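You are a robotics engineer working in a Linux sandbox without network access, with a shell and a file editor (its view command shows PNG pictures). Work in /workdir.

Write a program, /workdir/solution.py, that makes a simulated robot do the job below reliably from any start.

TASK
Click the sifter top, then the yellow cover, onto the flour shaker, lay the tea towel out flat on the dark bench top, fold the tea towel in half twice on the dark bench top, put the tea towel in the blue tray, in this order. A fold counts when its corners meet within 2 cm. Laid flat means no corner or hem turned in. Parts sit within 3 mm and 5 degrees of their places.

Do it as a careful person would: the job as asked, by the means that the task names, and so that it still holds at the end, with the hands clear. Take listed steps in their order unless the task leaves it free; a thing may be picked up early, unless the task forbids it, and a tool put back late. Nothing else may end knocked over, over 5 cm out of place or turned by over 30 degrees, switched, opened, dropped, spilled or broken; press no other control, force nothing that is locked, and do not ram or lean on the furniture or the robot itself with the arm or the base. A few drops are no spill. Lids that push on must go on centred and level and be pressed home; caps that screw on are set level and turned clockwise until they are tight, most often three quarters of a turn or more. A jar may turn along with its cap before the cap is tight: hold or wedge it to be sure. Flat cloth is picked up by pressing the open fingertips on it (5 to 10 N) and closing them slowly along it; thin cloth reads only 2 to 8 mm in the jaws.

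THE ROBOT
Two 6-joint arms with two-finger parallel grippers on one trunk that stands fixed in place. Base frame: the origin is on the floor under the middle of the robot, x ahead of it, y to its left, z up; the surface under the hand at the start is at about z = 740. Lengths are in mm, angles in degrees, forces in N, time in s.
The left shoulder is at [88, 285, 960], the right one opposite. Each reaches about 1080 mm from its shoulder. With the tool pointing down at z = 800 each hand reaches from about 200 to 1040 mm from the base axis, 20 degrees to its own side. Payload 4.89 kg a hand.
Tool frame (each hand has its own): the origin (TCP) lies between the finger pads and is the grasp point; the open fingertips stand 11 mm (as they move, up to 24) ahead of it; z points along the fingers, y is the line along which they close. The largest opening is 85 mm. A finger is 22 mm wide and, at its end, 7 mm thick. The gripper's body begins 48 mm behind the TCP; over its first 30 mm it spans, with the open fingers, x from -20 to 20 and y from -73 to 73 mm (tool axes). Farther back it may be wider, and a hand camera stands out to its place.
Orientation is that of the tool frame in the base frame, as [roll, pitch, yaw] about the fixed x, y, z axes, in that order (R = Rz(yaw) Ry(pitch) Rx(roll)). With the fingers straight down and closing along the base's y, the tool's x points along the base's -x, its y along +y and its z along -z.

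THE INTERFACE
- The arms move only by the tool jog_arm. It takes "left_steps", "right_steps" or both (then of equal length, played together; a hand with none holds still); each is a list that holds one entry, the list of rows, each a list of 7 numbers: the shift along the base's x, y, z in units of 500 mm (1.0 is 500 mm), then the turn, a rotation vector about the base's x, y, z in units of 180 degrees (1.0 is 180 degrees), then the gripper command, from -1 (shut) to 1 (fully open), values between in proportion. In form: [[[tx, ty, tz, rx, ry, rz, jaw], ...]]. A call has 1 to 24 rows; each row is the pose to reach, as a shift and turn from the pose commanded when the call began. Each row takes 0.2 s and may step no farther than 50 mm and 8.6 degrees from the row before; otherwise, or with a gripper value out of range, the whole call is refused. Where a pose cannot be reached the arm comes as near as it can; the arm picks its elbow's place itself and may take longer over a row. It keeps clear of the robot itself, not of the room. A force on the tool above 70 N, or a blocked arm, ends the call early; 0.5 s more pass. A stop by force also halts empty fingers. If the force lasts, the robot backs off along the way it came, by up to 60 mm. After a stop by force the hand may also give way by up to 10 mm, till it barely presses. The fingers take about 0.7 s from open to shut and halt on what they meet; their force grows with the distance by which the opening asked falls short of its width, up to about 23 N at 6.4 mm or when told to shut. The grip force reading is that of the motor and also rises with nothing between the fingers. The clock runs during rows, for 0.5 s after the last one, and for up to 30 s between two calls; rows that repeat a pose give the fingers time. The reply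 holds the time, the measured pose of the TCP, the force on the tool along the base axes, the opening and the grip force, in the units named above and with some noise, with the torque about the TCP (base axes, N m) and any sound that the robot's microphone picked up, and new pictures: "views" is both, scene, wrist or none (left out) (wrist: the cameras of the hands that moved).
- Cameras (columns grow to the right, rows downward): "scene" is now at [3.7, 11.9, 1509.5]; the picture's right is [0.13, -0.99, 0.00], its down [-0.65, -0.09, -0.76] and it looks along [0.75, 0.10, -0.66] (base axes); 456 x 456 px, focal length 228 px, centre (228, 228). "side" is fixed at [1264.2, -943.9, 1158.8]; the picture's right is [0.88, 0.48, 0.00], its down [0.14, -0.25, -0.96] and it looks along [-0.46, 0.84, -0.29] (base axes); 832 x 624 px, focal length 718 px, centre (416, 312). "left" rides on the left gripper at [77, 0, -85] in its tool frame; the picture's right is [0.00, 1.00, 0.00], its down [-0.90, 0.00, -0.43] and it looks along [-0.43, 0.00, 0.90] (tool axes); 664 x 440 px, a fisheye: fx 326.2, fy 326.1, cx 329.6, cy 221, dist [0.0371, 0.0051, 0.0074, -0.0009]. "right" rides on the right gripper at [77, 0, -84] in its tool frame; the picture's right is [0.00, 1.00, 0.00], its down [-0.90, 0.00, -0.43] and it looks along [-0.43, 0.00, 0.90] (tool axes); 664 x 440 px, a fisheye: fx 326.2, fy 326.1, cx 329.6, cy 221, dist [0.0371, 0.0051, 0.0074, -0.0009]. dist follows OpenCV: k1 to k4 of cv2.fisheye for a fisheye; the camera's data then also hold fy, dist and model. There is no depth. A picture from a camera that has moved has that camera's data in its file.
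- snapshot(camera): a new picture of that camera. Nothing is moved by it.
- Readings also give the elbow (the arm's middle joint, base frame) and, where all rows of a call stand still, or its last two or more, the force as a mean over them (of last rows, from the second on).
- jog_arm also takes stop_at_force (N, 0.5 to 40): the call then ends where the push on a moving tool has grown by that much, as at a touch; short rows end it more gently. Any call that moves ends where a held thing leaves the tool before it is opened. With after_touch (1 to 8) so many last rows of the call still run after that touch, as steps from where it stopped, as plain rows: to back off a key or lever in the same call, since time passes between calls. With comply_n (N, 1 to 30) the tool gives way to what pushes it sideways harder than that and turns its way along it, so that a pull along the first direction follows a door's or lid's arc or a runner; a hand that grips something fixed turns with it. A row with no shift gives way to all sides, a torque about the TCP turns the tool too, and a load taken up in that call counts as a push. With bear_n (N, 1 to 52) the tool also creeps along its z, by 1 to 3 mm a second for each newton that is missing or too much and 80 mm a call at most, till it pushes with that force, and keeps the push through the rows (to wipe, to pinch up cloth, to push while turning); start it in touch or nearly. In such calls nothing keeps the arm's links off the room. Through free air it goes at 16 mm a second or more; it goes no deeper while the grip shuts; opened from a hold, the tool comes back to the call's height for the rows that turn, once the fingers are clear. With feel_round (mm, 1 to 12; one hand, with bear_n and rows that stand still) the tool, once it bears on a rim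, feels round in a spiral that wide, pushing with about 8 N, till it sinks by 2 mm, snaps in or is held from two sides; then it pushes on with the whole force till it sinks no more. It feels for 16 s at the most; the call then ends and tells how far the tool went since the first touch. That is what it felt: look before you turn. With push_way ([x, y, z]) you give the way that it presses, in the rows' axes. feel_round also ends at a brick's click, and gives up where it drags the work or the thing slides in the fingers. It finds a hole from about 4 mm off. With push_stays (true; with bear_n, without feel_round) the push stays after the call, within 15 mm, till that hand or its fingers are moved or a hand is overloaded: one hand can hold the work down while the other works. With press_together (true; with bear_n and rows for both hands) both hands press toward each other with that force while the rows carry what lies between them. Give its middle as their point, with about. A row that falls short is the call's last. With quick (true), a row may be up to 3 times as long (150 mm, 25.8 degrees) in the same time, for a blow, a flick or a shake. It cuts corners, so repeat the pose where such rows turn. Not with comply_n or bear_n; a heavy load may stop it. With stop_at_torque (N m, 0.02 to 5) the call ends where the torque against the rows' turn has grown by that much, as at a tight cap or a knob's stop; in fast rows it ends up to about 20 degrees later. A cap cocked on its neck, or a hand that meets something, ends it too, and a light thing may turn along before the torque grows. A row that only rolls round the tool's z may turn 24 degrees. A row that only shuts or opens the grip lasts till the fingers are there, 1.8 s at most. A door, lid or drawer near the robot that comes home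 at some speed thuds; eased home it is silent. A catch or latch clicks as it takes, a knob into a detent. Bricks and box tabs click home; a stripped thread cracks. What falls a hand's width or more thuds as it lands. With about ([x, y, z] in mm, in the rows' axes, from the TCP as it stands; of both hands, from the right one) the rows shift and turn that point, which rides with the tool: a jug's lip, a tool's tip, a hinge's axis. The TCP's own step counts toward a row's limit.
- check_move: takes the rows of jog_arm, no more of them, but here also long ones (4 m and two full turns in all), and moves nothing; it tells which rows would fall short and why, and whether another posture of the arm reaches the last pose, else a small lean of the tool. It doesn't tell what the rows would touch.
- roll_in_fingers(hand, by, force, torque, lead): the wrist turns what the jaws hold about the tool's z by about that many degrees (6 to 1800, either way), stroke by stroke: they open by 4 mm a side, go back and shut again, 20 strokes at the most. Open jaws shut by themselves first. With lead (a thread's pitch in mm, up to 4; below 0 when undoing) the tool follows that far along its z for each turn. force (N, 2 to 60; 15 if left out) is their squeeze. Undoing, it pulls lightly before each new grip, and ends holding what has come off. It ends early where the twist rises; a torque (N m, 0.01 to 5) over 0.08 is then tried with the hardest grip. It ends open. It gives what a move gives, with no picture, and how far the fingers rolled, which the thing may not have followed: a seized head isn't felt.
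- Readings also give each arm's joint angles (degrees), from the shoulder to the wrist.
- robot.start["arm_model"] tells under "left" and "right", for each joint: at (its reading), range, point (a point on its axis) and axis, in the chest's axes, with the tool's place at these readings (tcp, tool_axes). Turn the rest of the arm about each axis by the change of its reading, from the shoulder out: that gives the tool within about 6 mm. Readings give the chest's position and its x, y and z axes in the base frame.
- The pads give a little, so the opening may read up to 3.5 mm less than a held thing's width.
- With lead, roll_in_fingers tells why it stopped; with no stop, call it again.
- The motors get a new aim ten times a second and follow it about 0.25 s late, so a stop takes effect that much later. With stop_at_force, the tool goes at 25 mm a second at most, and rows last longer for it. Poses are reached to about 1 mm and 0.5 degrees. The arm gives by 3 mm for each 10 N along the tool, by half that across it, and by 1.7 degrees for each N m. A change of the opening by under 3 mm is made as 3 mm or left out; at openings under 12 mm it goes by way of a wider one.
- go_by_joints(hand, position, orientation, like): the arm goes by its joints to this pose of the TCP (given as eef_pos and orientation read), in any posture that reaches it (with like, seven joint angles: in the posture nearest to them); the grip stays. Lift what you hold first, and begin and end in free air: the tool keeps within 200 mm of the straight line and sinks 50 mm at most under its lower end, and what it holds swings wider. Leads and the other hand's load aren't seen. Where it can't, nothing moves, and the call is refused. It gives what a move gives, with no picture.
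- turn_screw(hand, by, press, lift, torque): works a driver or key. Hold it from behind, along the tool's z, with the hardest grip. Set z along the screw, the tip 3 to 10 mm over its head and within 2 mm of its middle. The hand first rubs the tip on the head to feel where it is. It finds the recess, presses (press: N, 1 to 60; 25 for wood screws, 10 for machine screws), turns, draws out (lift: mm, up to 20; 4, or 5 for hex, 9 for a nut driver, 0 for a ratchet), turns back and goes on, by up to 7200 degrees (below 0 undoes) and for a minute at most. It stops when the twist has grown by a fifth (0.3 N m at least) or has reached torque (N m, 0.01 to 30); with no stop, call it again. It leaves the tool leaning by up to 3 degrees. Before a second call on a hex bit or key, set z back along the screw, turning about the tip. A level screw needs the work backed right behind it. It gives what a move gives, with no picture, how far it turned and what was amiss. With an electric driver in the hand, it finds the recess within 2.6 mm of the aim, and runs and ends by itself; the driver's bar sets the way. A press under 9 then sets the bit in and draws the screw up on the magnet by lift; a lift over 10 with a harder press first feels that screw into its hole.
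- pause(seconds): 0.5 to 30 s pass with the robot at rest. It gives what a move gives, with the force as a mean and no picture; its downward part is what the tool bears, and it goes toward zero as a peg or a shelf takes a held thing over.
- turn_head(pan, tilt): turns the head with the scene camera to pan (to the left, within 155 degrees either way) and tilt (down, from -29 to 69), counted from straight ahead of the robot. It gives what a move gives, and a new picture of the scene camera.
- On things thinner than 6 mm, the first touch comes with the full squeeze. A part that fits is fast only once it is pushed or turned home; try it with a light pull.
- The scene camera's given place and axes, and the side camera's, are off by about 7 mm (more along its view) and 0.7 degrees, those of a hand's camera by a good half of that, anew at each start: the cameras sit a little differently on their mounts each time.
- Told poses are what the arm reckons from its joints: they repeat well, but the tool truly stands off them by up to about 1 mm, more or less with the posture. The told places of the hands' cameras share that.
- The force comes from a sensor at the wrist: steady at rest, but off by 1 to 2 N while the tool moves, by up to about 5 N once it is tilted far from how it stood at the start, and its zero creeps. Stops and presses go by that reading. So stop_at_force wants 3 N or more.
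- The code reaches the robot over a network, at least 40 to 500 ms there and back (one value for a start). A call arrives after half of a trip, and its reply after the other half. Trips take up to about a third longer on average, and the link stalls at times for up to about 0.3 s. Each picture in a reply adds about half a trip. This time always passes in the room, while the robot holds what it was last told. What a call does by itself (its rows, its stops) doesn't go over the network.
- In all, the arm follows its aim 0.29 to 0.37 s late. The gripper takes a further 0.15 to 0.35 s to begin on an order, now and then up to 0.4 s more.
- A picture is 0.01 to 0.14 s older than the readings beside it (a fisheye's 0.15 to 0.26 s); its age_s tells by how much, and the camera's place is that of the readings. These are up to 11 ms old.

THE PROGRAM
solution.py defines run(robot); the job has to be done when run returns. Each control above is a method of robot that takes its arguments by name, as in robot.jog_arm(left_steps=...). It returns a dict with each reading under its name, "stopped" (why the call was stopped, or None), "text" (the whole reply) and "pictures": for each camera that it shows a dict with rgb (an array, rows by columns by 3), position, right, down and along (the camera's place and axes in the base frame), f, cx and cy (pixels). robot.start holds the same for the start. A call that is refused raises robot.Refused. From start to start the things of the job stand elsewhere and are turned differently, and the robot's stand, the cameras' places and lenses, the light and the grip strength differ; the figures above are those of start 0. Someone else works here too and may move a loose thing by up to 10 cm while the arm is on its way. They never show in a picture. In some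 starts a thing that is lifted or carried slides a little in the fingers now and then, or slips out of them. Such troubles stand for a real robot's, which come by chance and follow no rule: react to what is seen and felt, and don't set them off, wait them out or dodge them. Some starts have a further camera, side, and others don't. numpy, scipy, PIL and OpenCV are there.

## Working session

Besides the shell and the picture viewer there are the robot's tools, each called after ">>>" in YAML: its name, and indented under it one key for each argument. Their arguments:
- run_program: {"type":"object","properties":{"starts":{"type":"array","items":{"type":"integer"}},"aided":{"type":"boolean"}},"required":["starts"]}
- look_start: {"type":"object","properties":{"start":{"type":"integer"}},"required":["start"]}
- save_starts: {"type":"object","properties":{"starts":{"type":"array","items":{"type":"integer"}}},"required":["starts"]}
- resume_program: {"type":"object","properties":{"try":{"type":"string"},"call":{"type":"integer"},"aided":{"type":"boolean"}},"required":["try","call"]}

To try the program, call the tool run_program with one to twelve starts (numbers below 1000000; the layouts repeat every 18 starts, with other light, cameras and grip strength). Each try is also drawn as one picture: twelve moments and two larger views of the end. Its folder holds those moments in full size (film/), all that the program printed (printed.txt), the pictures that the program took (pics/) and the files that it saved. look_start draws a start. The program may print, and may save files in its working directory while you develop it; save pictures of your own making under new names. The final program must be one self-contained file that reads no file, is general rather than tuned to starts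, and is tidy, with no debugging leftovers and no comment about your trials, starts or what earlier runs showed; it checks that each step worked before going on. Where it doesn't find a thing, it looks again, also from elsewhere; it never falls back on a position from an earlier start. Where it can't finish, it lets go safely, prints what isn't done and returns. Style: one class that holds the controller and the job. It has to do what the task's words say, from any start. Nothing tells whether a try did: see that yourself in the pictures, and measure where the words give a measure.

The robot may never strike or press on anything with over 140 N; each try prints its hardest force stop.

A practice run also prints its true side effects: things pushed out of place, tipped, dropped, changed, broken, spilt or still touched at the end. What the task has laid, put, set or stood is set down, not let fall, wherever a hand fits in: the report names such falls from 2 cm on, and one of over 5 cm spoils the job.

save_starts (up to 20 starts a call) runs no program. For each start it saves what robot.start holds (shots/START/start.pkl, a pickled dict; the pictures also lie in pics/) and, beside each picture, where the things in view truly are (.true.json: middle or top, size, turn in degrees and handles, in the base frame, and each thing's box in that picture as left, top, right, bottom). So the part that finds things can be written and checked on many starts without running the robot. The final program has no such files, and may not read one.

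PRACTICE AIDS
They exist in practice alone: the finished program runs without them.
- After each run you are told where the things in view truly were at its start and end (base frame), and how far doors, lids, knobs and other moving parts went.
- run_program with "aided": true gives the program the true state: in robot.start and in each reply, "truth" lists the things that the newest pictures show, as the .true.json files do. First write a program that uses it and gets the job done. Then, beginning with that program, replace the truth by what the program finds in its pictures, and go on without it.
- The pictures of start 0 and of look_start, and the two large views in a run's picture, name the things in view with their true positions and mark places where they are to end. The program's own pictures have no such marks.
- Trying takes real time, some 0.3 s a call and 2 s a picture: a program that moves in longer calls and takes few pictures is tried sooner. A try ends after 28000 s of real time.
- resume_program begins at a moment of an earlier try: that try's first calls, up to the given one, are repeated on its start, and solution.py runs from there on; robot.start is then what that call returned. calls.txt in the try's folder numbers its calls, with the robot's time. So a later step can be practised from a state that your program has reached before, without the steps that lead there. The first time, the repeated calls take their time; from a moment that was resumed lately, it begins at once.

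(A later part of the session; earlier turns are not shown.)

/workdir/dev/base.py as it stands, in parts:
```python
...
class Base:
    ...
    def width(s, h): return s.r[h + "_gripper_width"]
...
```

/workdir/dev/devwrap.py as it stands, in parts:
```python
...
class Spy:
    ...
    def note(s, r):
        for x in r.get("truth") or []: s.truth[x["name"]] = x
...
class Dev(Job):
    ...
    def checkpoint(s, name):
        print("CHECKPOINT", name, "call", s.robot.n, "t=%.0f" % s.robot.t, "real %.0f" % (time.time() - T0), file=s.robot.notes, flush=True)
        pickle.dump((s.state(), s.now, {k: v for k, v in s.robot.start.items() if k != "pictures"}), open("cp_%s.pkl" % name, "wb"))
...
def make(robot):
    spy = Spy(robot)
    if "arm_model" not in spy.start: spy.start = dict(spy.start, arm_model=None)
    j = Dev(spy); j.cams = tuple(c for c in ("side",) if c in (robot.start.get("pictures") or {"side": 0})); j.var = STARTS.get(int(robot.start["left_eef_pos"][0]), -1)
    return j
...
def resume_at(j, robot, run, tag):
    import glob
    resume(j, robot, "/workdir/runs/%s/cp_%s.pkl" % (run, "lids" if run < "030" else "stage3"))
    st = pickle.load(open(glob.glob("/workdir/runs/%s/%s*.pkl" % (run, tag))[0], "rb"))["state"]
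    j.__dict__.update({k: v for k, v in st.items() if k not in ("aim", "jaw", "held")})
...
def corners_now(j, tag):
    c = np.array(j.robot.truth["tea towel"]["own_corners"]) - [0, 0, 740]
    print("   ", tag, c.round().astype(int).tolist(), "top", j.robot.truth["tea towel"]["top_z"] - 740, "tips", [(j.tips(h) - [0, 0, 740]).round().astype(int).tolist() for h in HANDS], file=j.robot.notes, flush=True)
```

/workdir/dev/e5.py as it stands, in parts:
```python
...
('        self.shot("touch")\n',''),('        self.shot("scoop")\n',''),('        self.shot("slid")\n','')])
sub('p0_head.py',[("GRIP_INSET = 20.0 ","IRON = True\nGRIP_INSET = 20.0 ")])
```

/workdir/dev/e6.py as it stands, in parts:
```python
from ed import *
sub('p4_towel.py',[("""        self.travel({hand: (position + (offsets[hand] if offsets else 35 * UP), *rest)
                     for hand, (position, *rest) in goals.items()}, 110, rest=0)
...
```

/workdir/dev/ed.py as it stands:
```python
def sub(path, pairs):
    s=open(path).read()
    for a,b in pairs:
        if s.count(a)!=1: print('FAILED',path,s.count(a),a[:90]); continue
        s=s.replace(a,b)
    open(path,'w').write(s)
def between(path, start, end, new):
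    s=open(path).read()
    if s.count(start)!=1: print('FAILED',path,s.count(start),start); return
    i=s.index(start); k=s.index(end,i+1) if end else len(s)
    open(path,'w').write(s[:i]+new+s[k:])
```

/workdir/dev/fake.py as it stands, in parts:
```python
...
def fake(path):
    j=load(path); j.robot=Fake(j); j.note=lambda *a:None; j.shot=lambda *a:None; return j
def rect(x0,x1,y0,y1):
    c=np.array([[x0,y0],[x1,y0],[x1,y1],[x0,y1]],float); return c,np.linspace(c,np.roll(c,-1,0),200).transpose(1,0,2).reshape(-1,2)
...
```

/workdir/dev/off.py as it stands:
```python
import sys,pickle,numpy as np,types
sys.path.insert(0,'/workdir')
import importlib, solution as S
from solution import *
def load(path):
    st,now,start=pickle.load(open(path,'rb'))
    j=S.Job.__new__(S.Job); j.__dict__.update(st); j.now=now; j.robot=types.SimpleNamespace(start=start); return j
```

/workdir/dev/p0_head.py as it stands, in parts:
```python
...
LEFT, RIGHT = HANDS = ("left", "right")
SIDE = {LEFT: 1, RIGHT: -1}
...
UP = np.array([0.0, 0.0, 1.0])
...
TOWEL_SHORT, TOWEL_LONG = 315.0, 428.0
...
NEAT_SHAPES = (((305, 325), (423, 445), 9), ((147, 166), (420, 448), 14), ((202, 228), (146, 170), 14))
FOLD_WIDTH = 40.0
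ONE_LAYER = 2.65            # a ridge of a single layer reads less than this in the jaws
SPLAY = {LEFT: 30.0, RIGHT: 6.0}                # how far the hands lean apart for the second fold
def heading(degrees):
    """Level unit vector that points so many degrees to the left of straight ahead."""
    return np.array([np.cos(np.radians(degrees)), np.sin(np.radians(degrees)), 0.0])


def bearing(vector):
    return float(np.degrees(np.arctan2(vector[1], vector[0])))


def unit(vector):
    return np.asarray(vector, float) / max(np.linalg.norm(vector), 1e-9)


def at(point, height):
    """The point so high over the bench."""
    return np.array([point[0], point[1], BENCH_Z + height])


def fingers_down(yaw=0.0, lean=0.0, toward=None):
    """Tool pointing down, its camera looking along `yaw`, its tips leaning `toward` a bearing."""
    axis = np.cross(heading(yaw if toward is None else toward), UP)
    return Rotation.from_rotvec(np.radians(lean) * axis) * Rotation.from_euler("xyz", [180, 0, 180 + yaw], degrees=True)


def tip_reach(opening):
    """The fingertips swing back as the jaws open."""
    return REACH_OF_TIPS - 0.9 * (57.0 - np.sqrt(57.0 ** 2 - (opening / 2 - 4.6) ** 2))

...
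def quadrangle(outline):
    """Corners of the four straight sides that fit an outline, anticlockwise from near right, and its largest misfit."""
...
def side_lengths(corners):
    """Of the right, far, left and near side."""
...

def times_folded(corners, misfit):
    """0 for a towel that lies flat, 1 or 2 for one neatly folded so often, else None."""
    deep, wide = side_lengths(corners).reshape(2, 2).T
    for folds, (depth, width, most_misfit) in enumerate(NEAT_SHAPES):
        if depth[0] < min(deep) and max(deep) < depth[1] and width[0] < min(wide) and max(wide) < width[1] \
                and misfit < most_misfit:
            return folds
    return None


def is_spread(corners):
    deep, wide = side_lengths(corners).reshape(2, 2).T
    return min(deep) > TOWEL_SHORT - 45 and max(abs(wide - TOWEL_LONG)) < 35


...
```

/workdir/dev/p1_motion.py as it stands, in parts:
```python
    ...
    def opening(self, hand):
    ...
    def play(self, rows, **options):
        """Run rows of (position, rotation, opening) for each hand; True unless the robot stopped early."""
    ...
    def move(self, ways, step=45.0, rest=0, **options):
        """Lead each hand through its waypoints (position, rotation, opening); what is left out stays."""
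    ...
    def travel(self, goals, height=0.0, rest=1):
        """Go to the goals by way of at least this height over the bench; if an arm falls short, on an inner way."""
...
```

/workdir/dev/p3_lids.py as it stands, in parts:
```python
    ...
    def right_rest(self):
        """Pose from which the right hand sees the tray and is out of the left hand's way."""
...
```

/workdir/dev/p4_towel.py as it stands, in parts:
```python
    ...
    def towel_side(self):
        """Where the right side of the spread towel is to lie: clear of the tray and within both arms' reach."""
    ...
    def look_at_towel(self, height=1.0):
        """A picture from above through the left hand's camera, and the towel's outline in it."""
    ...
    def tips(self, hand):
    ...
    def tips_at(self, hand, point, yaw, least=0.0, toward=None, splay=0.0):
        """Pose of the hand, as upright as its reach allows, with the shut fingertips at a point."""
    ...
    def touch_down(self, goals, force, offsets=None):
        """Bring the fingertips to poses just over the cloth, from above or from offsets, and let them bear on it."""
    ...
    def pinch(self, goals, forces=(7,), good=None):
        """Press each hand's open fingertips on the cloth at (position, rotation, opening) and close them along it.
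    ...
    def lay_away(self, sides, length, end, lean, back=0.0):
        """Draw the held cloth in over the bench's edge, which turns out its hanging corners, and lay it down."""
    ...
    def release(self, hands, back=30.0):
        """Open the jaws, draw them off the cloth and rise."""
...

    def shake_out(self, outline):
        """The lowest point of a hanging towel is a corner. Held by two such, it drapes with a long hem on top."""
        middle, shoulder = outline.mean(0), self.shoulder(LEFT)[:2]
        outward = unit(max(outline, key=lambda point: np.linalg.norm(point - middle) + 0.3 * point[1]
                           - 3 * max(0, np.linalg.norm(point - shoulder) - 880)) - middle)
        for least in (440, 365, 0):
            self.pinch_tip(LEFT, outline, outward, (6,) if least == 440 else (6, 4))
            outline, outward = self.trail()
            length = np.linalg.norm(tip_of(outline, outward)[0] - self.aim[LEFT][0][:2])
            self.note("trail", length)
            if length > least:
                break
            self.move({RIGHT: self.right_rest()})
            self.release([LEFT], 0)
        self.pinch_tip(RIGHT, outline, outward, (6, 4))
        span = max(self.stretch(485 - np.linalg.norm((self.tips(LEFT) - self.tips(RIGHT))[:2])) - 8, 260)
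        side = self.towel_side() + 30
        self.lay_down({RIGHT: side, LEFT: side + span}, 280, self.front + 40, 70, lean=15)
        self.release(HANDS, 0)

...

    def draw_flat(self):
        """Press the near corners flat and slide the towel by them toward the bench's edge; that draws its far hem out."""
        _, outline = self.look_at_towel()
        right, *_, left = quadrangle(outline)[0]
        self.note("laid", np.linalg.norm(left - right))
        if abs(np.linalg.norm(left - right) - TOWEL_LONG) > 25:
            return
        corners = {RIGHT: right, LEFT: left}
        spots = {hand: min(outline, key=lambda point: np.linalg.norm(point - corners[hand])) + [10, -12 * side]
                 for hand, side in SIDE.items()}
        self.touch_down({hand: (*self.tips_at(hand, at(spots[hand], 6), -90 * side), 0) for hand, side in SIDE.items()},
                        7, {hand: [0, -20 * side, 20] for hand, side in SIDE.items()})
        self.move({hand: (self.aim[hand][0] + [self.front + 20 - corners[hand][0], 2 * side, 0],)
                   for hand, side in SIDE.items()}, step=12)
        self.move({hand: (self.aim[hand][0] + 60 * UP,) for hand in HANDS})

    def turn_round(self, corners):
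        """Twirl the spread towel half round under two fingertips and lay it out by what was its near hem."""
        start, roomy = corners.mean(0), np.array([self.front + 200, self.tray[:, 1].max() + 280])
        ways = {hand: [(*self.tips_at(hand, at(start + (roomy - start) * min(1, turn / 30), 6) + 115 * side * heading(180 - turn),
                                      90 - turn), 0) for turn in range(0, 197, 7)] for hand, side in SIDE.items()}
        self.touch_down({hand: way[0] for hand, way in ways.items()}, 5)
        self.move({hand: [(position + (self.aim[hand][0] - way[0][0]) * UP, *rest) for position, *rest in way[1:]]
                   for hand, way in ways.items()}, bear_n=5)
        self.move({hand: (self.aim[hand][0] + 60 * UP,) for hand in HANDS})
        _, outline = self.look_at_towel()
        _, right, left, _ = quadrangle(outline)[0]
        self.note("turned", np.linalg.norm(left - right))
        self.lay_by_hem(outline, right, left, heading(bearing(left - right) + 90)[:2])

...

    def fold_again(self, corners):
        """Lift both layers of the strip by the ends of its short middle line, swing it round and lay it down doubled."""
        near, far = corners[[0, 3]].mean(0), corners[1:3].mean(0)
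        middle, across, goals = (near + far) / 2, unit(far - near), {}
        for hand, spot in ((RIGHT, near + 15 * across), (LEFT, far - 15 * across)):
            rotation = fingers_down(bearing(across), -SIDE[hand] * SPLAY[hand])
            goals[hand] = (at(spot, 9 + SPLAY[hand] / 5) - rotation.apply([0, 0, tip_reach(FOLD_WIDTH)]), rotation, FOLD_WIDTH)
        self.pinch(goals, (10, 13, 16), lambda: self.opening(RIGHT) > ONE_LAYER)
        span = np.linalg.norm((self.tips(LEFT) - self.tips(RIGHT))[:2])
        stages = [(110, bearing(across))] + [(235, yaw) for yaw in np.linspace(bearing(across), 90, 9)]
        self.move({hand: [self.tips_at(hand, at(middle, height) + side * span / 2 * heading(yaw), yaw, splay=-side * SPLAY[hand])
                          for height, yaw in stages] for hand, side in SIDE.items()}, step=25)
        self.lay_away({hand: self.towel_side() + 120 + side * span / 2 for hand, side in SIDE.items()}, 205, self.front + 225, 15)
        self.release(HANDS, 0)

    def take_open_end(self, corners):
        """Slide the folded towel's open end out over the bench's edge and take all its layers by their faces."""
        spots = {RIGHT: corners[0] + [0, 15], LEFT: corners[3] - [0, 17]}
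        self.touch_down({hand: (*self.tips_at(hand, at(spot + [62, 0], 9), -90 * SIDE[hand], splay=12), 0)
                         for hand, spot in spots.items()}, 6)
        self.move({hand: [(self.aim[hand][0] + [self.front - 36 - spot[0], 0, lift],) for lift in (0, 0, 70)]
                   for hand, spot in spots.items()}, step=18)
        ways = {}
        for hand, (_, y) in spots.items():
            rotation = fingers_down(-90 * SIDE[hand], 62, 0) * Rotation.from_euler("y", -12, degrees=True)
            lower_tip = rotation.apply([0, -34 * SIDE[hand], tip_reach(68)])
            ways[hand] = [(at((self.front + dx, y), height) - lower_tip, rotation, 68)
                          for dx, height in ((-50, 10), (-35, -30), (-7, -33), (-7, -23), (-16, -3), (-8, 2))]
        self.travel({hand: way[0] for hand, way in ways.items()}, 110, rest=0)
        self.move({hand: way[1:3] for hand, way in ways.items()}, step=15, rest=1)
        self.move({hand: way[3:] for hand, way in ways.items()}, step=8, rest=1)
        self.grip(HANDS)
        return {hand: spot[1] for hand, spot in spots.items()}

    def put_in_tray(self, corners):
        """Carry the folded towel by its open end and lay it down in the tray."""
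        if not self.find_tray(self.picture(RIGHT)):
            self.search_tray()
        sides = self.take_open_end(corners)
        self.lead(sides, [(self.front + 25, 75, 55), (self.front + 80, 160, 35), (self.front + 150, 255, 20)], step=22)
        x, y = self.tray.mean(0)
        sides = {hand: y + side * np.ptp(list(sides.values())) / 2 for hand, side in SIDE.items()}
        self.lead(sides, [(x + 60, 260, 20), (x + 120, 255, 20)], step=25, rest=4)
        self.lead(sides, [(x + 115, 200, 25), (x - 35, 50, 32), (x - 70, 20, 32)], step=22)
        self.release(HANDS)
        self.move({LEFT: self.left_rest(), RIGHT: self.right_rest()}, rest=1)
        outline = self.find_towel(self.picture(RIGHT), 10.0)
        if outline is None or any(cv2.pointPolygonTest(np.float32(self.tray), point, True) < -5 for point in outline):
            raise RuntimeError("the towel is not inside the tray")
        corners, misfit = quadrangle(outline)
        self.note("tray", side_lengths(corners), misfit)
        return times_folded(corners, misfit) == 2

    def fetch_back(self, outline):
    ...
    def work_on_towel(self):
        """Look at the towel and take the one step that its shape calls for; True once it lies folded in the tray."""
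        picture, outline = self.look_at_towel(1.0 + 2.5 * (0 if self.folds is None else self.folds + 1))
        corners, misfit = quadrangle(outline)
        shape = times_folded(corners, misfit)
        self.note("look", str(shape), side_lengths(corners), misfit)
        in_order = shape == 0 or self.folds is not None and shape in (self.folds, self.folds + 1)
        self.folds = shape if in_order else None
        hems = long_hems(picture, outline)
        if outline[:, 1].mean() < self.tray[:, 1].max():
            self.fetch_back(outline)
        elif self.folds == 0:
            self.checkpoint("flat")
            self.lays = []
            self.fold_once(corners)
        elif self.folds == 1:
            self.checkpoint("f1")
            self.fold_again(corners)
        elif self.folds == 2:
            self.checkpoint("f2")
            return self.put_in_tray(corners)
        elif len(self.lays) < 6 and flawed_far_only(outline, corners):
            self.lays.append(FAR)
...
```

```bash
cd /workdir/dev; cp p0_head.py p0_053.bak; cp p4_towel.py p4_053.bak; cat > e54.py <<'E'
from ed import *
between('p4_towel.py','    def draw_flat(self):','    def turn_round(self','''    def slide_near_hem(self, outline, corners, x, sideways=0.0):
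        """Press the near corners flat and slide them to x. The rest of the towel trails after them."""
        ends = {RIGHT: corners[0], LEFT: corners[3]}
        spots = {hand: min(outline, key=lambda point: np.linalg.norm(point - ends[hand])) + [10, -12 * side]
                 for hand, side in SIDE.items()}
        self.touch_down({hand: (*self.tips_at(hand, at(spots[hand], 6), -90 * side), 0) for hand, side in SIDE.items()},
                        7, {hand: [0, -20 * side, 20] for hand, side in SIDE.items()})
        self.move({hand: (self.aim[hand][0] + [x - ends[hand][0], sideways + 2 * side, 0],)
                   for hand, side in SIDE.items()}, step=10, rest=1)
        self.move({hand: (self.aim[hand][0] + 60 * UP,) for hand in HANDS})

    def draw_flat(self):
        """Slide the towel by its near corners toward the bench's edge; that draws its far hem out."""
        _, outline = self.look_at_towel()
        corners = quadrangle(outline)[0]
        self.note("laid", side_lengths(corners)[3], skew(corners))
        if abs(side_lengths(corners)[3] - TOWEL_LONG) < 25:
            self.slide_near_hem(outline, corners, self.front + 25, np.clip(skew(corners) - BEST_SKEW, -15, 15))

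''')
between('p4_towel.py','    def fold_again(self, corners):','    def take_open_end(self','''    def fold_again(self, corners):
        """Lift the strip by the ends of its short middle line, swing it round and lay it down doubled."""
        near, far = corners[[0, 3]].mean(0), corners[1:3].mean(0)
        across, goals = unit(far - near), {}
        beside = 4 * unit(corners[3] - corners[0])      # the half that ends up below loses length in the bend
        for hand, spot in ((RIGHT, near + 20 * across), (LEFT, far - 15 * across)):
            rotation = fingers_down(bearing(across), -SIDE[hand] * SPLAY[hand])
            goals[hand] = (at(spot + beside, 14.5) - rotation.apply([0, 0, tip_reach(49)]), rotation, 49)
        # A pinch takes the top layer only. Pinched at the crease, both rise in one ridge that the other hand can clamp.
        self.travel({RIGHT: (goals[RIGHT][0] + [-50, 0, 25], *goals[RIGHT][1:])}, 110)
        self.pinch({LEFT: goals[LEFT]}, (10,))
        self.move({LEFT: (self.aim[LEFT][0] + 35 * UP,)}, step=6, rest=1)
        self.move({RIGHT: [(goals[RIGHT][0] + 25 * UP,), (goals[RIGHT][0],)]}, step=12, rest=1)
        self.play({RIGHT: [(*self.aim[RIGHT], jaw) for jaw in (38, 26, 14, 0, 0)]})
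        self.note("clamp", self.opening(RIGHT) * 10, self.now["right_grasp_force"])
        self.held[RIGHT] = 0.6
        span = np.linalg.norm((self.tips(LEFT) - self.tips(RIGHT))[:2]) + 3
        stages = [(110, bearing(across))] + [(235, yaw) for yaw in np.linspace(bearing(across), 90, 9)]
        self.move({hand: [self.tips_at(hand, at((near + far) / 2, height) + side * span / 2 * heading(yaw), yaw, splay=-side * SPLAY[hand])
                          for height, yaw in stages] for hand, side in SIDE.items()}, step=25)
        self.lay_away({hand: self.towel_side() + 120 + side * span / 2 for hand, side in SIDE.items()}, 205, self.front + 235, 0)
        self.release(HANDS, -15)

''')
sub('p4_towel.py',[
('''        elif self.folds == 0:
            self.checkpoint("flat")
''','''        elif self.folds == 0 and abs(skew(corners) - BEST_SKEW) > 4 and self.squarings < 3:
            self.squarings += 1
            self.slide_near_hem(outline, corners, max(corners[[0, 3], 0].mean() - 6, self.front + 12), skew(corners) - BEST_SKEW)
        elif self.folds == 0:
            self.checkpoint("flat")
            self.squarings = 0
'''),
('self.note("look", str(shape), side_lengths(corners), misfit)','self.note("look", str(shape), side_lengths(corners), misfit, skew(corners))'),
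('''        in_order = shape == 0''','''        was_folded = self.folds is not None
        in_order = shape == 0'''),
('''            self.lays = []
            self.shake_out(outline)''','''            self.lays = []
            self.shake_out(outline, was_folded)'''),
('''    def shake_out(self, outline):''','''    def shake_out(self, outline, folded):'''),
('''        for least in (440, 365, 0):''','''        if folded:
            outward = heading(-135)                     # where the folds leave the corners
        for least in (440, 365, 0):'''),
('''        return times_folded(corners, misfit) == 2
''','''        return times_folded(corners, misfit, 8.0) == 2
'''),
])
sub('p0_head.py',[
('FOLD_WIDTH = 40.0\n','BEST_SKEW = 5.0             # of the flat towel; it makes up for the outer layer\'s longer way round the second fold\n'),
('def times_folded(corners, misfit):','def times_folded(corners, misfit, slack=0.0):'),
('''        if depth[0] < min(deep) and max(deep) < depth[1] and width[0] < min(wide) and max(wide) < width[1] \\
                and misfit < most_misfit:''','''        if all(low - slack < min(sides) and max(sides) < high + slack for sides, (low, high) in ((deep, depth), (wide, width))) \\
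                and misfit < most_misfit + slack:'''),
('def is_spread(corners):','''def skew(corners):
    """How far the far side is shifted to the left of the near side."""
    return (corners[1:3].mean(0) - corners[[0, 3]].mean(0)) @ unit(corners[2:].mean(0) - corners[:2].mean(0))


def is_spread(corners):'''),
('''        self.lays = []  ''','''        self.squarings = 0                              # tries to set the flat towel's skew
        self.lays = []  '''),
])
E
python3 e54.py; cat > r12.py <<'E'
def run(robot):
    j = make(robot); j.cams = ("side",)
    try:
        resume_at(j, robot, "017_start0", "126"); j.squarings = 0; j.folds = None
        for i in range(7):
            if j.folds == 1: VERBOSE[0] = True
            r = j.work_on_towel(); corners_now(j, "after")
            if r or j.folds is None or j.folds == 2: break
    except Exception:
        print(traceback.format_exc()[-400:], file=j.robot.notes, flush=True)
E
./mk.sh p0_head.py p1_motion.py p2_vision.py p3_lids.py p4_towel.py p5_job.py devwrap.py r12.py; cat fake.py; cat mk.sh
```

```text
ok
"""Kinematic dry run: checks reach and row limits of the towel routines."""
import sys; sys.path.insert(0,'/workdir/dev')
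from off import *
class Fake:
    def __init__(s,j): s.j=j; s.start=j.robot.start; s.n=0
    def jog_arm(s,**kw):
        now=dict(s.j.now,stopped=None,text='')
        for h in HANDS:
            if h+'_steps' in kw:
                rows=np.array(kw[h+'_steps'][0]); p,r=s.j.aim[h]
                d=np.diff(np.vstack([np.zeros(7),rows]),axis=0)
                assert np.linalg.norm(d[:,:3],axis=1).max()*500<50
                for row in rows[::2].tolist()+[rows[-1].tolist()]:
                    P=p+np.array(row[:3])*500; R=Rotation.from_rotvec(np.array(row[3:6])*np.pi)*r
                    if not s.j.reaches(h,P,R):
                        import traceback; print('  short',h,P.round(),[x.name for x in traceback.extract_stack()[1:-3]])
                now[h+'_eef_pos']=P; now[h+'_orientation']=R.as_euler('xyz',degrees=True); now[h+'_gripper_width']=max(2.5,(rows[-1,6]+1)*42.5); now[h+'_grasp_force']=30
        return now
def fake(path):
    j=load(path); j.robot=Fake(j); j.note=lambda *a:None; j.shot=lambda *a:None; return j
def rect(x0,x1,y0,y1):
    c=np.array([[x0,y0],[x1,y0],[x1,y1],[x0,y1]],float); return c,np.linspace(c,np.roll(c,-1,0),200).transpose(1,0,2).reshape(-1,2)
if __name__=='__main__':
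  for run in ('013_start0','013_start2'):
    j=fake(f'/workdir/runs/{run}/cp_lids.pkl'); y=j.towel_side(); print(run,y)
    j.picture=lambda h:None; j.find_tray=lambda p:True
    j.move({RIGHT:j.right_rest()})
    c,o=rect(650,940,y,y+425); j.find_towel=lambda p,h=0: rect(577,840,y,y+425)[1]; j.lay_by_hem(o,c[0],c[3],np.array([1.,0]))
    c,o=rect(597,915,y,y+425); j.find_towel=lambda p,h=0: rect(677,1000,y,y+425)[1]; j.look_at_towel(); j.lay_by_hem(o,c[1],c[2],np.array([-1.,0]))
    j.find_towel=lambda p,h=0: rect(600,915,y,y+400)[1]; j.turn_round(rect(597,915,y,y+425)[0])
    j.look_at_towel();j.fold_once(rect(597,915,y,y+425)[0]); j.look_at_towel(); j.find_towel=lambda p,h=0: rect(600,800,80,237)[1]; j.fold_again(rect(590,1020,80,237)[0]); j.look_at_towel(); ty=j.tray[:,1].mean(); j.find_towel=lambda p,h=0: rect(670,890,ty-80,ty+80)[1]; j.near_corner=lambda:(590,y+70); print(j.put_in_tray(rect(620,832,y+45,y+205)[0])); j.fetch_back(j.find_towel(0))
    j.find_towel=lambda p,h=0: rect(690,750,y+130,y+600)[1]; j.look_at_towel()
    j.shake_out(rect(780,900,y+100,y+300)[1]); j.look_at_towel()
    c=np.array([[615,y+10],[875,y+215],[615,y+540]],float); o=np.linspace(c,np.roll(c,-1,0),200).transpose(1,0,2).reshape(-1,2)
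    j.lay_by_hem(o,c[1],c[2],unit(c[0]-c[1])); j.held={LEFT:0.6}; j.hands_off()
#!/bin/bash
cd /workdir/dev; cat "$@" > /workdir/solution.py; python3 -m py_compile /workdir/solution.py && echo ok
```

```bash
cd /workdir/dev; sed -i 's/j.fold_again(rect(590,1020,80,237)\[0\])/j.fold_again(rect(603,760,y,y+425)[0])/; s/j.near_corner=lambda:(590,y+70); //; s/j.shake_out(rect(780,900,y+100,y+300)\[1\])/j.shake_out(rect(780,900,y+100,y+300)[1],False)/' fake.py; python3 fake.py 2>&1 | tail
```

```text
013_start0 -70.0
True
013_start2 -0.08497923242452998
True
```

>>> resume_program:
  try: "017_start0"
  call: 126
  aided: true

```text
start 0: the program ran to its end; ended at 520 s after 116 calls; force stops 0; side effects: none; picture: runs/054_start0/film.png
truly, at the start (base frame, mm): flour shaker middle [653.0, 537.0, 784.0], turned -114.0 degrees; sifter top middle [682.0, 343.0, 751.0], turned 150.0 degrees; shaker cover middle [765.0, 599.0, 747.0], turned 11.0 degrees; tea towel middle [860.0, 106.0, 760.0], its own corners [[804.0, 229.0, 741.0], [800.0, 120.0, 741.0], [970.0, 1.0, 741.0], [823.0, 46.0, 773.0]], 20% lying open; dark bench top top [885.0, 100.0, 740.0], turned -90.0 degrees; linen tray top [780.0, -245.0, 744.0], turned -90.0 degrees; blue tray middle [780.0, -245.0, 755.0], turned -90.0 degrees
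truly, at the end (base frame, mm): flour shaker middle [926.0, 571.0, 784.0], turned -115.0 degrees; sifter top middle [926.0, 571.0, 831.0], turned 147.0 degrees; shaker cover middle [926.0, 571.0, 841.0], turned 12.0 degrees; tea towel middle [659.0, 199.0, 747.0], its own corners [[591.0, 407.0, 756.0], [746.0, 234.0, 749.0], [624.0, -63.0, 747.0], [840.0, 103.0, 741.0]], 48% lying open; dark bench top top [885.0, 100.0, 740.0], turned -90.0 degrees; linen tray top [780.0, -245.0, 744.0], turned -90.0 degrees; blue tray middle [780.0, -245.0, 755.0], turned -90.0 degrees
```

```bash
cd /workdir/dev; cat ../runs/054*/notes.txt
```

```text
look #3 t252 0 [313,431,314,427] 4 -7 | open 0.97 top 9 sides [311 426 311 426]
    after [[922, -91, 1], [610, -84, 1], [613, 347, 1], [924, 336, 1]] top 10.0 tips [[623, 330, 62], [621, -74, 62]]
look #11 t267 0 [310,428,313,429] 5 -6 | open 0.98 top 10 sides [312 431 311 427]
    after [[920, -99, 1], [606, -96, 1], [609, 339, 1], [919, 327, 1]] top 9.0 tips [[623, 325, 62], [617, -86, 61]]
look #19 t282 0 [311,429,312,435] 5 -5 | open 0.99 top 9 sides [314 435 310 426]
    after [[915, -107, 1], [601, -104, 1], [604, 331, 1], [914, 319, 1]] top 9.0 tips [[618, 316, 62], [612, -95, 62]]
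look #27 t297 0 [310,429,311,434] 5 -4 | open 0.99 top 9 sides [314 435 310 426]
CHECKPOINT flat call 27 t=297 real 100
pinch #32 t308 [23,23] [23,22] 
    after [[615, -75, 1], [610, -68, 4], [615, 366, 2], [617, 361, 1]] top 15.0 tips [[752, 342, 112], [752, -54, 112]]
look #43 t327 1 [155,431,159,439] 8 1 | open 0.51 top 15 gaps [5, 9, 429, 434, 436, 441]
CHECKPOINT f1 call 43 t=327 real 224
slack #49 t346 [32,7] 
pinch #50 t348 [28,23] 
clamp #54 t366 44 23 
    after [[639, -49, 2], [660, -63, 1], [638, -45, 5], [640, -44, 4]] top 32.0 tips [[828, 108, 112], [828, -8, 112]]
look #66 t390 None [216,150,217,174] 17 -1 | open 0.26 top 32 gaps [2, 5, 5, 25, 27, 28]
pinch #71 t401 [23,23] 
trail #77 t416 426 | open 0.40 top 31
pinch #85 t436 [23,23] 
trail #91 t451 472 | open 0.40 top 32
slack #97 t469 [39,4] 
slack #98 t475 [39,4] 
pinch #99 t481 [39,4] 
again #99 t481 
pinch #106 t501 [28,23] 
stretch #109 t506 37 False 485 
    hang [[948, 402, 302], [985, 232, 188], [982, -64, 307], [976, 101, 83]] top 327.0 tips [[968, 437, 315], [967, -41, 309]]
    down [[604, 401, 16], [746, 233, 9], [632, -63, 6], [841, 102, 1]] top 33.0 tips [[618, 437, 12], [618, -40, 12]]
    after [[591, 407, 16], [746, 234, 9], [624, -63, 7], [840, 103, 1]] top 23.0 tips [[618, 437, 112], [618, -40, 112]]
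```

```bash
cd /workdir/dev; for r in 051 052; do echo $r; cat ../runs/${r}_start0/notes.txt | cut -c1-220; done; ls ../runs/054_start0 ../runs/052_start0 | grep -v pkl
```

```text
051
look #3 t252 0 [313,431,314,427] 4 [3,2,4,4] | open 0.97 top 9 sides [311 426 311 426]
pinch #8 t270 [23,19] [23,22] 
look #19 t289 1 [153,427,159,440] 10 [8,4,2,10] | open 0.50 top 14 gaps [6, 10, 426, 432, 436, 442]
    f1 [[608, -74, 1], [604, -64, 3], [613, 368, 2], [615, 362, 1]] top 14.0 tips [[767, 181, 376], [745, -367, 326]]
pinch #25 t306 [32,23] 
    lift17 [[623, -69, 1], [619, -60, 3], [628, 359, 3], [629, 354, 1]] top 30.0 tips [[740, 144, 25], [610, 146, 32]]
    lift35 [[624, -66, 1], [619, -56, 3], [628, 356, 3], [629, 351, 1]] top 48.0 tips [[738, 144, 37], [610, 146, 32]]
    lift55 [[627, -58, 1], [622, -49, 3], [631, 348, 3], [631, 343, 1]] top 68.0 tips [[738, 144, 56], [610, 146, 32]]
    lift30 [[627, -58, 1], [622, -49, 3], [631, 348, 3], [632, 343, 1]] top 42.0 tips [[738, 145, 31], [610, 146, 32]]
lse 35 * UP), *rest)
    ~~~~~~~~~~~^^^^^^^^^^^^^^^^^^^^^^^^^^^^^^^^^^^^^^^^^^^^^^^^^^^^^^^^^^^^^^^^^^^
                 for hand, (position, *rest) in goals.items()}, 110, rest=0)
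                 ^^^^^^^^^^^^^^^^^^^^^^^^^^^^^^^^^^^^^^^^^^^^^^^^^^^^^^^^^^^
  File "solution.py", line 338, in travel
    raise RuntimeError("an arm fell short of its goal")
RuntimeError: an arm fell short of its goal

052
look #3 t252 0 [313,431,314,427] 4 [3,1,4,4] | open 0.97 top 9 sides [311 426 311 426]
pinch #8 t274 [23,23] [23,23] 
look #19 t292 1 [153,426,159,440] 10 [9,4,2,10] | open 0.51 top 14 gaps [5, 11, 427, 432, 437, 442]
    f1 [[615, -76, 1], [610, -66, 3], [613, 366, 2], [615, 361, 1]] top 14.0 tips [[767, 180, 377], [745, -367, 326]]
slack #25 t318 [39,7] 
pinch #26 t320 [32,23] 
    lift42 [[631, -68, 1], [625, -59, 3], [626, 355, 2], [627, 350, 1]] top 47.0 tips [[740, 145, 38], [577, 145, 38]]
slack #34 t331 [60,8] 
pinch #35 t333 [48,23] 
    pinched [[622, -54, 1], [614, -40, 3], [601, 327, 1], [614, 332, 1]] top 47.0 tips [[740, 145, 38], [624, 145, 22]]
look #49 t359 2 [219,157,214,157] 8 [8,1,5,2] | open 0.26 top 29 gaps [4, 11, 14, 19, 29, 29]
    f2 [[620, -43, 1], [646, -56, 1], [627, -52, 1], [622, -39, 3]] top 29.0 tips [[768, 180, 376], [745, -367, 326]]
    pat [[620, -43, 1], [646, -56, 1], [629, -52, 1], [622, -39, 3]] top 30.0 tips [[814, 83, 8], [829, -8, 8]]
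    pat [[620, -43, 1], [646, -56, 1], [634, -53, 1], [622, -39, 3]] top 31.0 tips [[808, 118, 6], [823, 32, 6]]
look #60 t379 2 [226,157,216,157] 13 [13,1,6,2] | open 0.27 top 30 gaps [4, 12, 17, 18, 29, 29]
    b [[620, -43, 1], [646, -56, 1], [634, -53, 1], [622, -39, 3]] top 30.0 tips [[698, 430, 276], [833, -2, 35]]
../runs/052_start0:
c_028_lift42.jpg
c_036_pinched.jpg
c_062_b.jpg
calls.txt
film
film.png
log.txt
notes.txt
pics
printed.txt
s012_hang.jpg
s014_away.jpg
s042_hang.jpg
s044_away.jpg
solution.py

../runs/054_start0:
calls.txt
film
film.png
log.txt
notes.txt
pics
printed.txt
s036_hang.jpg
s038_away.jpg
s059_hang.jpg
s061_away.jpg
s112_hang.jpg
s114_down.jpg
solution.py
```

```bash
cd /workdir/dev; cat sh.py; python3 - <<'E'
import cv2,numpy as np,glob
a=[cv2.imread('/workdir/runs/054_start0/'+n) for n in ('s059_hang.jpg','s061_away.jpg')]
print(a[0].shape)
o=np.hstack([cv2.resize(x[150:480,200:560],None,fx=2,fy=2,interpolation=cv2.INTER_CUBIC) for x in a]); cv2.imwrite('/workdir/tmp/b.png',o)
E
python3 pv.py 2 0.4 590,870,-100,160 '054_start0/066*' '053_start0/057*'
```

```text
import sys,glob,cv2,numpy as np
cols=int(sys.argv[1]); x0,x1,y0,y1=[int(v) for v in sys.argv[2].split(',')]; sc=float(sys.argv[3])
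fs=[f for a in sys.argv[4:] for f in sorted(glob.glob('/workdir/runs/'+a+'*.jpg'))]
ims=[]
for f in fs:
    im=cv2.resize(cv2.imread(f)[y0:y1,x0:x1],None,fx=sc,fy=sc,interpolation=cv2.INTER_AREA); cv2.putText(im,f.split('/')[-2][4:]+' '+f.split('/')[-1][:-4],(3,14),0,0.45,(0,255,255),1); ims.append(im)
while len(ims)%cols: ims.append(ims[0]*0)
cv2.imwrite('/workdir/tmp/b.png',np.vstack([np.hstack(ims[i:i+cols]) for i in range(0,len(ims),cols)]))
(624, 832, 3)
```

View /workdir/tmp/b.png

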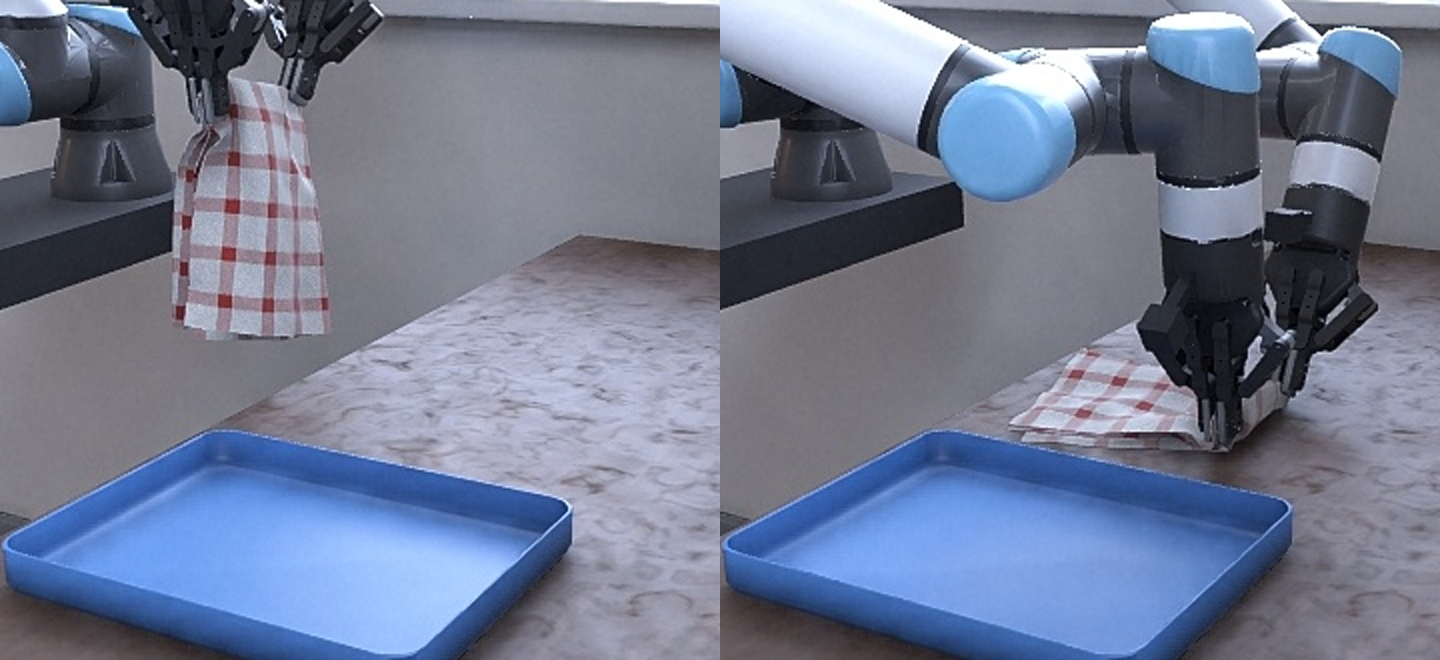

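View /workdir/tmp/a.png

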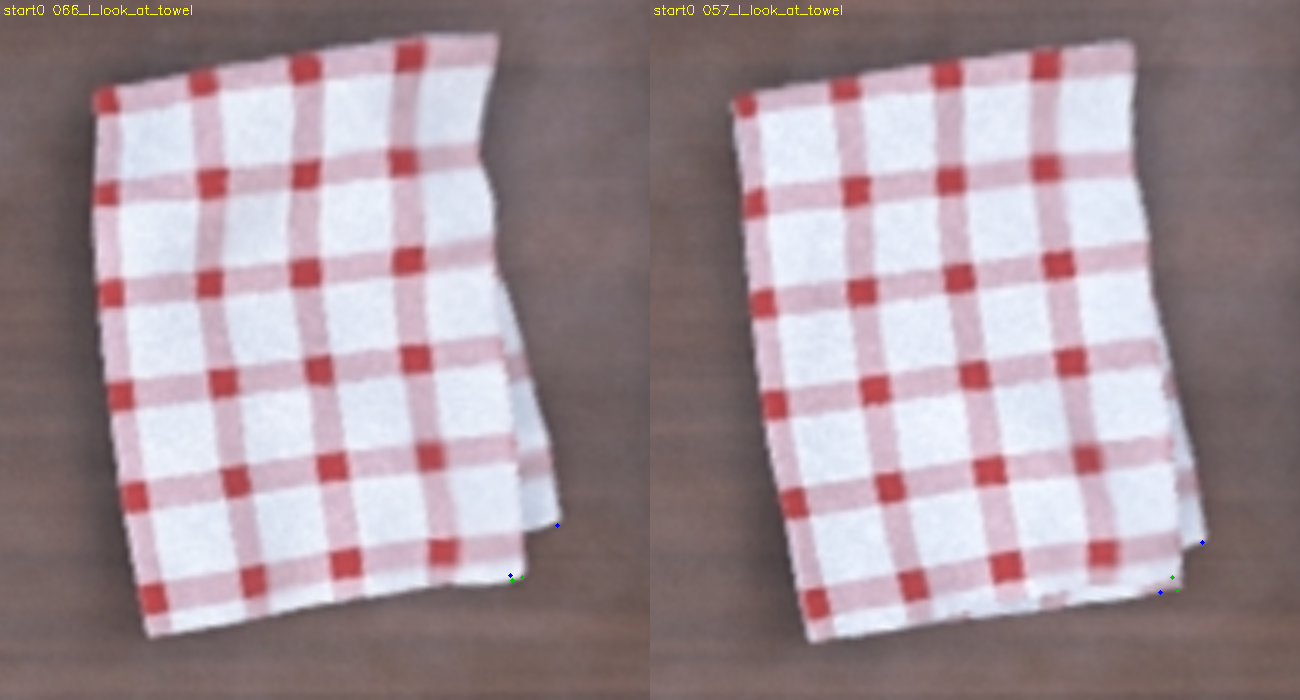

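```bash
cd /workdir/dev; cat > e55.py <<'E'
from ed import *
between('p4_towel.py','    def slide_near_hem(self','    def turn_round(self','''    def slide_corners(self, outline, corners, shifts):
        """Press a corner flat under each hand's shut fingertips and slide it by that hand's shift."""
        goals, offsets = {}, {}
        for hand, side in SIDE.items():
            corner = min(outline, key=lambda point: np.linalg.norm(point - corners[hand]))
            spot = corner + [10 * np.sign(outline[:, 0].mean() - corner[0]), -12 * side]
            goals[hand], offsets[hand] = (*self.tips_at(hand, at(spot, 6), -90 * side), 0), [0, -20 * side, 20]
        self.touch_down(goals, 7, offsets)
        self.move({hand: (self.aim[hand][0] + [*shifts[hand], 0],) for hand in HANDS}, step=10, rest=2)
        self.shot("slid")
        self.move({hand: (self.aim[hand][0] + 60 * UP,) for hand in HANDS})

    def draw_flat(self):
        """Slide the towel by its near corners toward the bench's edge; that draws its far hem out."""
        _, outline = self.look_at_towel()
        right, *_, left = quadrangle(outline)[0]
        self.note("laid", np.linalg.norm(left - right))
        if abs(np.linalg.norm(left - right) - TOWEL_LONG) < 25:
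            ends = {RIGHT: right, LEFT: left}
            self.slide_corners(outline, ends, {hand: [self.front + 25 - ends[hand][0], 2 * side] for hand, side in SIDE.items()})

    def square_up(self, outline, corners):
        """Pull out the diagonal that is too short."""
        error = skew(corners) - BEST_SKEW
        right, left = corners[[0, 2]] if error < 0 else corners[[1, 3]]
        pull = (3 + 0.6 * abs(error)) * unit(left - right)
        self.slide_corners(outline, {RIGHT: right, LEFT: left}, {RIGHT: -pull, LEFT: pull})

''')
sub('p4_towel.py',[
('self.slide_near_hem(outline, corners, max(corners[[0, 3], 0].mean() - 6, self.front + 12), skew(corners) - BEST_SKEW)','self.square_up(outline, corners)'),
('''        for hand, spot in ((RIGHT, near + 20 * across), (LEFT, far - 15 * across)):''','''        for hand, spot, height in ((RIGHT, near + 20 * across, 19), (LEFT, far - 15 * across, 15)):'''),
('at(spot + beside, 14.5)','at(spot + beside, height)'),
('205, self.front + 235, 0)','205, self.front + 215, -45)'),
('beside = 4 * unit','beside = 2 * unit'),
])
E
python3 e55.py; cat > r12.py <<'E'
def run(robot):
    j = make(robot); j.cams = ("side",); VERBOSE[0] = True
    def stop(*a): raise TimeoutError
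    j.shake_out = stop
    try:
        resume_at(j, robot, "017_start0", "126"); j.squarings = 0; j.folds = None
        for i in range(7):
            r = j.work_on_towel(); corners_now(j, "after")
            if r or j.folds is None or j.folds == 2: break
    except TimeoutError: pass
    except Exception:
        print(traceback.format_exc()[-400:], file=j.robot.notes, flush=True)
E
./mk.sh p0_head.py p1_motion.py p2_vision.py p3_lids.py p4_towel.py p5_job.py devwrap.py r12.py; python3 - <<'E'
from fake import *
for run in ('013_start0','013_start2'):
    j=fake(f'/workdir/runs/{run}/cp_lids.pkl'); y=j.towel_side(); j.move({RIGHT:j.right_rest()})
    c,o=rect(600,915,y,y+425); j.square_up(o,c); c[1:3,1]+=12; j.square_up(o,c)
    j.release=lambda *a:print([(h,j.tips(h).round(),j.aim[h][1].apply([0,0,1]).round(2)) for h in HANDS])
    j.fold_again(rect(603,760,y,y+425)[0])
E
```

```text
ok
[('left', array([792., 112., 752.]), array([-0.5, -0.5, -0.7])), ('right', array([792., -12., 752.]), array([-0.3,  0.1, -0.9]))]
[('left', array([792., 181., 752.]), array([-0.5, -0.5, -0.7])), ('right', array([792.,  58., 752.]), array([-0.2,  0.1, -1. ]))]
```

>>> resume_program:
  try: "017_start0"
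  call: 126
  aided: true

```text
start 0: the program ran to its end; ended at 252 s after 3 calls; force stops 0; side effects: none; picture: runs/055_start0/film.png
truly, at the start (base frame, mm): flour shaker middle [653.0, 537.0, 784.0], turned -114.0 degrees; sifter top middle [682.0, 343.0, 751.0], turned 150.0 degrees; shaker cover middle [765.0, 599.0, 747.0], turned 11.0 degrees; tea towel middle [860.0, 106.0, 760.0], its own corners [[804.0, 229.0, 741.0], [800.0, 120.0, 741.0], [970.0, 1.0, 741.0], [823.0, 46.0, 773.0]], 20% lying open; dark bench top top [885.0, 100.0, 740.0], turned -90.0 degrees; linen tray top [780.0, -245.0, 744.0], turned -90.0 degrees; blue tray middle [780.0, -245.0, 755.0], turned -90.0 degrees
truly, at the end (base frame, mm): flour shaker middle [926.0, 571.0, 784.0], turned -115.0 degrees; sifter top middle [926.0, 571.0, 831.0], turned 147.0 degrees; shaker cover middle [926.0, 571.0, 841.0], turned 12.0 degrees; tea towel middle [769.0, 131.0, 741.0], its own corners [[920.0, -91.0, 741.0], [609.0, -73.0, 741.0], [621.0, 353.0, 741.0], [932.0, 335.0, 741.0]], 97% lying open; dark bench top top [885.0, 100.0, 740.0], turned -90.0 degrees; linen tray top [780.0, -245.0, 744.0], turned -90.0 degrees; blue tray middle [780.0, -245.0, 755.0], turned -90.0 degrees
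```

```bash
cd /workdir/dev; cat ../runs/055*/notes.txt
```

```text
 line 763, in look_at_towel
    picture = self.picture(LEFT)
  File "solution.py", line 1196, in picture
    pickle.dump(dict(pic=p, truth=dict(s.robot.truth), state=s.state(), pose=s.pose(hand)), open(tag + ".pkl", "wb"))
    ~~~~~~~~~~~^^^^^^^^^^^^^^^^^^^^^^^^^^^^^^^^^^^^^^^^^^^^^^^^^^^^^^^^^^^^^^^^^^^^^^^^^^^^^^^^^^^^^^^^^^^^^^^^^^^^^^
AttributeError: Can't get local object 'run.<locals>.stop'
```

```bash
cd /workdir/dev; sed -i 's/j.shake_out = stop/Dev.shake_out = stop/' r12.py; ./mk.sh p0_head.py p1_motion.py p2_vision.py p3_lids.py p4_towel.py p5_job.py devwrap.py r12.py
```

```text
ok
```

>>> resume_program:
  try: "017_start0"
  call: 126
  aided: true

```text
start 0: the program ran to its end; ended at 433 s after 90 calls; force stops 0; side effects: none; picture: runs/056_start0/film.png
truly, at the start (base frame, mm): flour shaker middle [653.0, 537.0, 784.0], turned -114.0 degrees; sifter top middle [682.0, 343.0, 751.0], turned 150.0 degrees; shaker cover middle [765.0, 599.0, 747.0], turned 11.0 degrees; tea towel middle [860.0, 106.0, 760.0], its own corners [[804.0, 229.0, 741.0], [800.0, 120.0, 741.0], [970.0, 1.0, 741.0], [823.0, 46.0, 773.0]], 20% lying open; dark bench top top [885.0, 100.0, 740.0], turned -90.0 degrees; linen tray top [780.0, -245.0, 744.0], turned -90.0 degrees; blue tray middle [780.0, -245.0, 755.0], turned -90.0 degrees
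truly, at the end (base frame, mm): flour shaker middle [926.0, 571.0, 784.0], turned -115.0 degrees; sifter top middle [926.0, 571.0, 831.0], turned 147.0 degrees; shaker cover middle [926.0, 571.0, 841.0], turned 12.0 degrees; tea towel middle [769.0, -238.0, 748.0], its own corners [[659.0, -312.0, 750.0], [672.0, -322.0, 745.0], [670.0, -306.0, 750.0], [659.0, -295.0, 750.0]], 26% lying open; dark bench top top [885.0, 100.0, 740.0], turned -90.0 degrees; linen tray top [780.0, -245.0, 744.0], turned -90.0 degrees; blue tray middle [780.0, -245.0, 755.0], turned -90.0 degrees
```

```bash
cd /workdir/dev; cat ../runs/056*/notes.txt
```

```text
look #3 t252 0 [313,430,314,428] 5 -7 | open 0.97 top 9 sides [311 426 311 426]
    slid [[920, -91, 1], [604, -79, 1], [623, 356, 1], [938, 342, 1]] top 7.0 tips [[928, 328, 3], [616, -68, 2]]
    after [[920, -92, 1], [606, -77, 1], [623, 356, 1], [935, 341, 1]] top 8.0 tips [[928, 328, 63], [616, -68, 62]]
look #12 t267 0 [312,432,315,434] 3 -1 | open 1.00 top 8 sides [314 433 312 433]
    slid [[919, -91, 1], [602, -83, 1], [622, 353, 1], [939, 345, 1]] top 6.0 tips [[929, 331, 3], [614, -72, 2]]
    after [[919, -90, 1], [605, -78, 1], [623, 355, 1], [937, 345, 1]] top 7.0 tips [[929, 331, 63], [614, -72, 62]]
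look #21 t282 0 [312,434,314,433] 3 3 | open 1.00 top 7 sides [314 433 314 435]
CHECKPOINT flat call 21 t=282 real 57
pinch #26 t294 [23,23] [23,20] 
    hang [[563, -72, 29], [540, -69, 27], [547, 363, 30], [551, 362, 28]] top 186.0 tips [[547, 343, 171], [547, -55, 171]]
    away [[614, -74, 1], [610, -71, 4], [612, 362, 2], [615, 364, 1]] top 28.0 tips [[742, 343, 12], [742, -55, 12]]
    after [[614, -74, 1], [610, -71, 4], [612, 362, 2], [615, 363, 1]] top 14.0 tips [[752, 343, 112], [752, -55, 112]]
look #37 t313 1 [156,433,157,435] 5 -1 | open 0.52 top 14 gaps [3, 5, 433, 434, 436, 437]
CHECKPOINT f1 call 37 t=313 real 125
pinch #43 t328 [37,22] 
clamp #47 t345 55 3 
    hang [[558, -32, 38], [564, -43, 53], [551, -27, 47], [553, -15, 35]] top 260.0 tips [[547, 108, 240], [548, -8, 239]]
    away [[598, -36, 3], [614, -47, 1], [603, -32, 4], [595, -19, 4]] top 33.0 tips [[792, 108, 12], [792, -8, 12]]
    after [[598, -36, 3], [614, -47, 1], [604, -32, 4], [595, -19, 4]] top 21.0 tips [[805, 108, 101], [808, -8, 112]]
look #60 t373 2 [223,153,215,163] 11 -3 | open 0.26 top 21 gaps [7, 15, 17, 18, 19, 33]
CHECKPOINT f2 call 60 t=373 real 310
slack #73 t395 [53,6] 
slack #78 t404 [53,6] 
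pinch #83 t414 [53,5] [32,23] 
tray #90 t433 [224,157,210,171] 12 | open 0.26 top 20 gaps [12, 15, 16, 17, 17, 30]
    after [[659, -312, 10], [672, -322, 5], [670, -306, 10], [659, -295, 10]] top 20.0 tips [[697, 431, 276], [745, -368, 326]]
```

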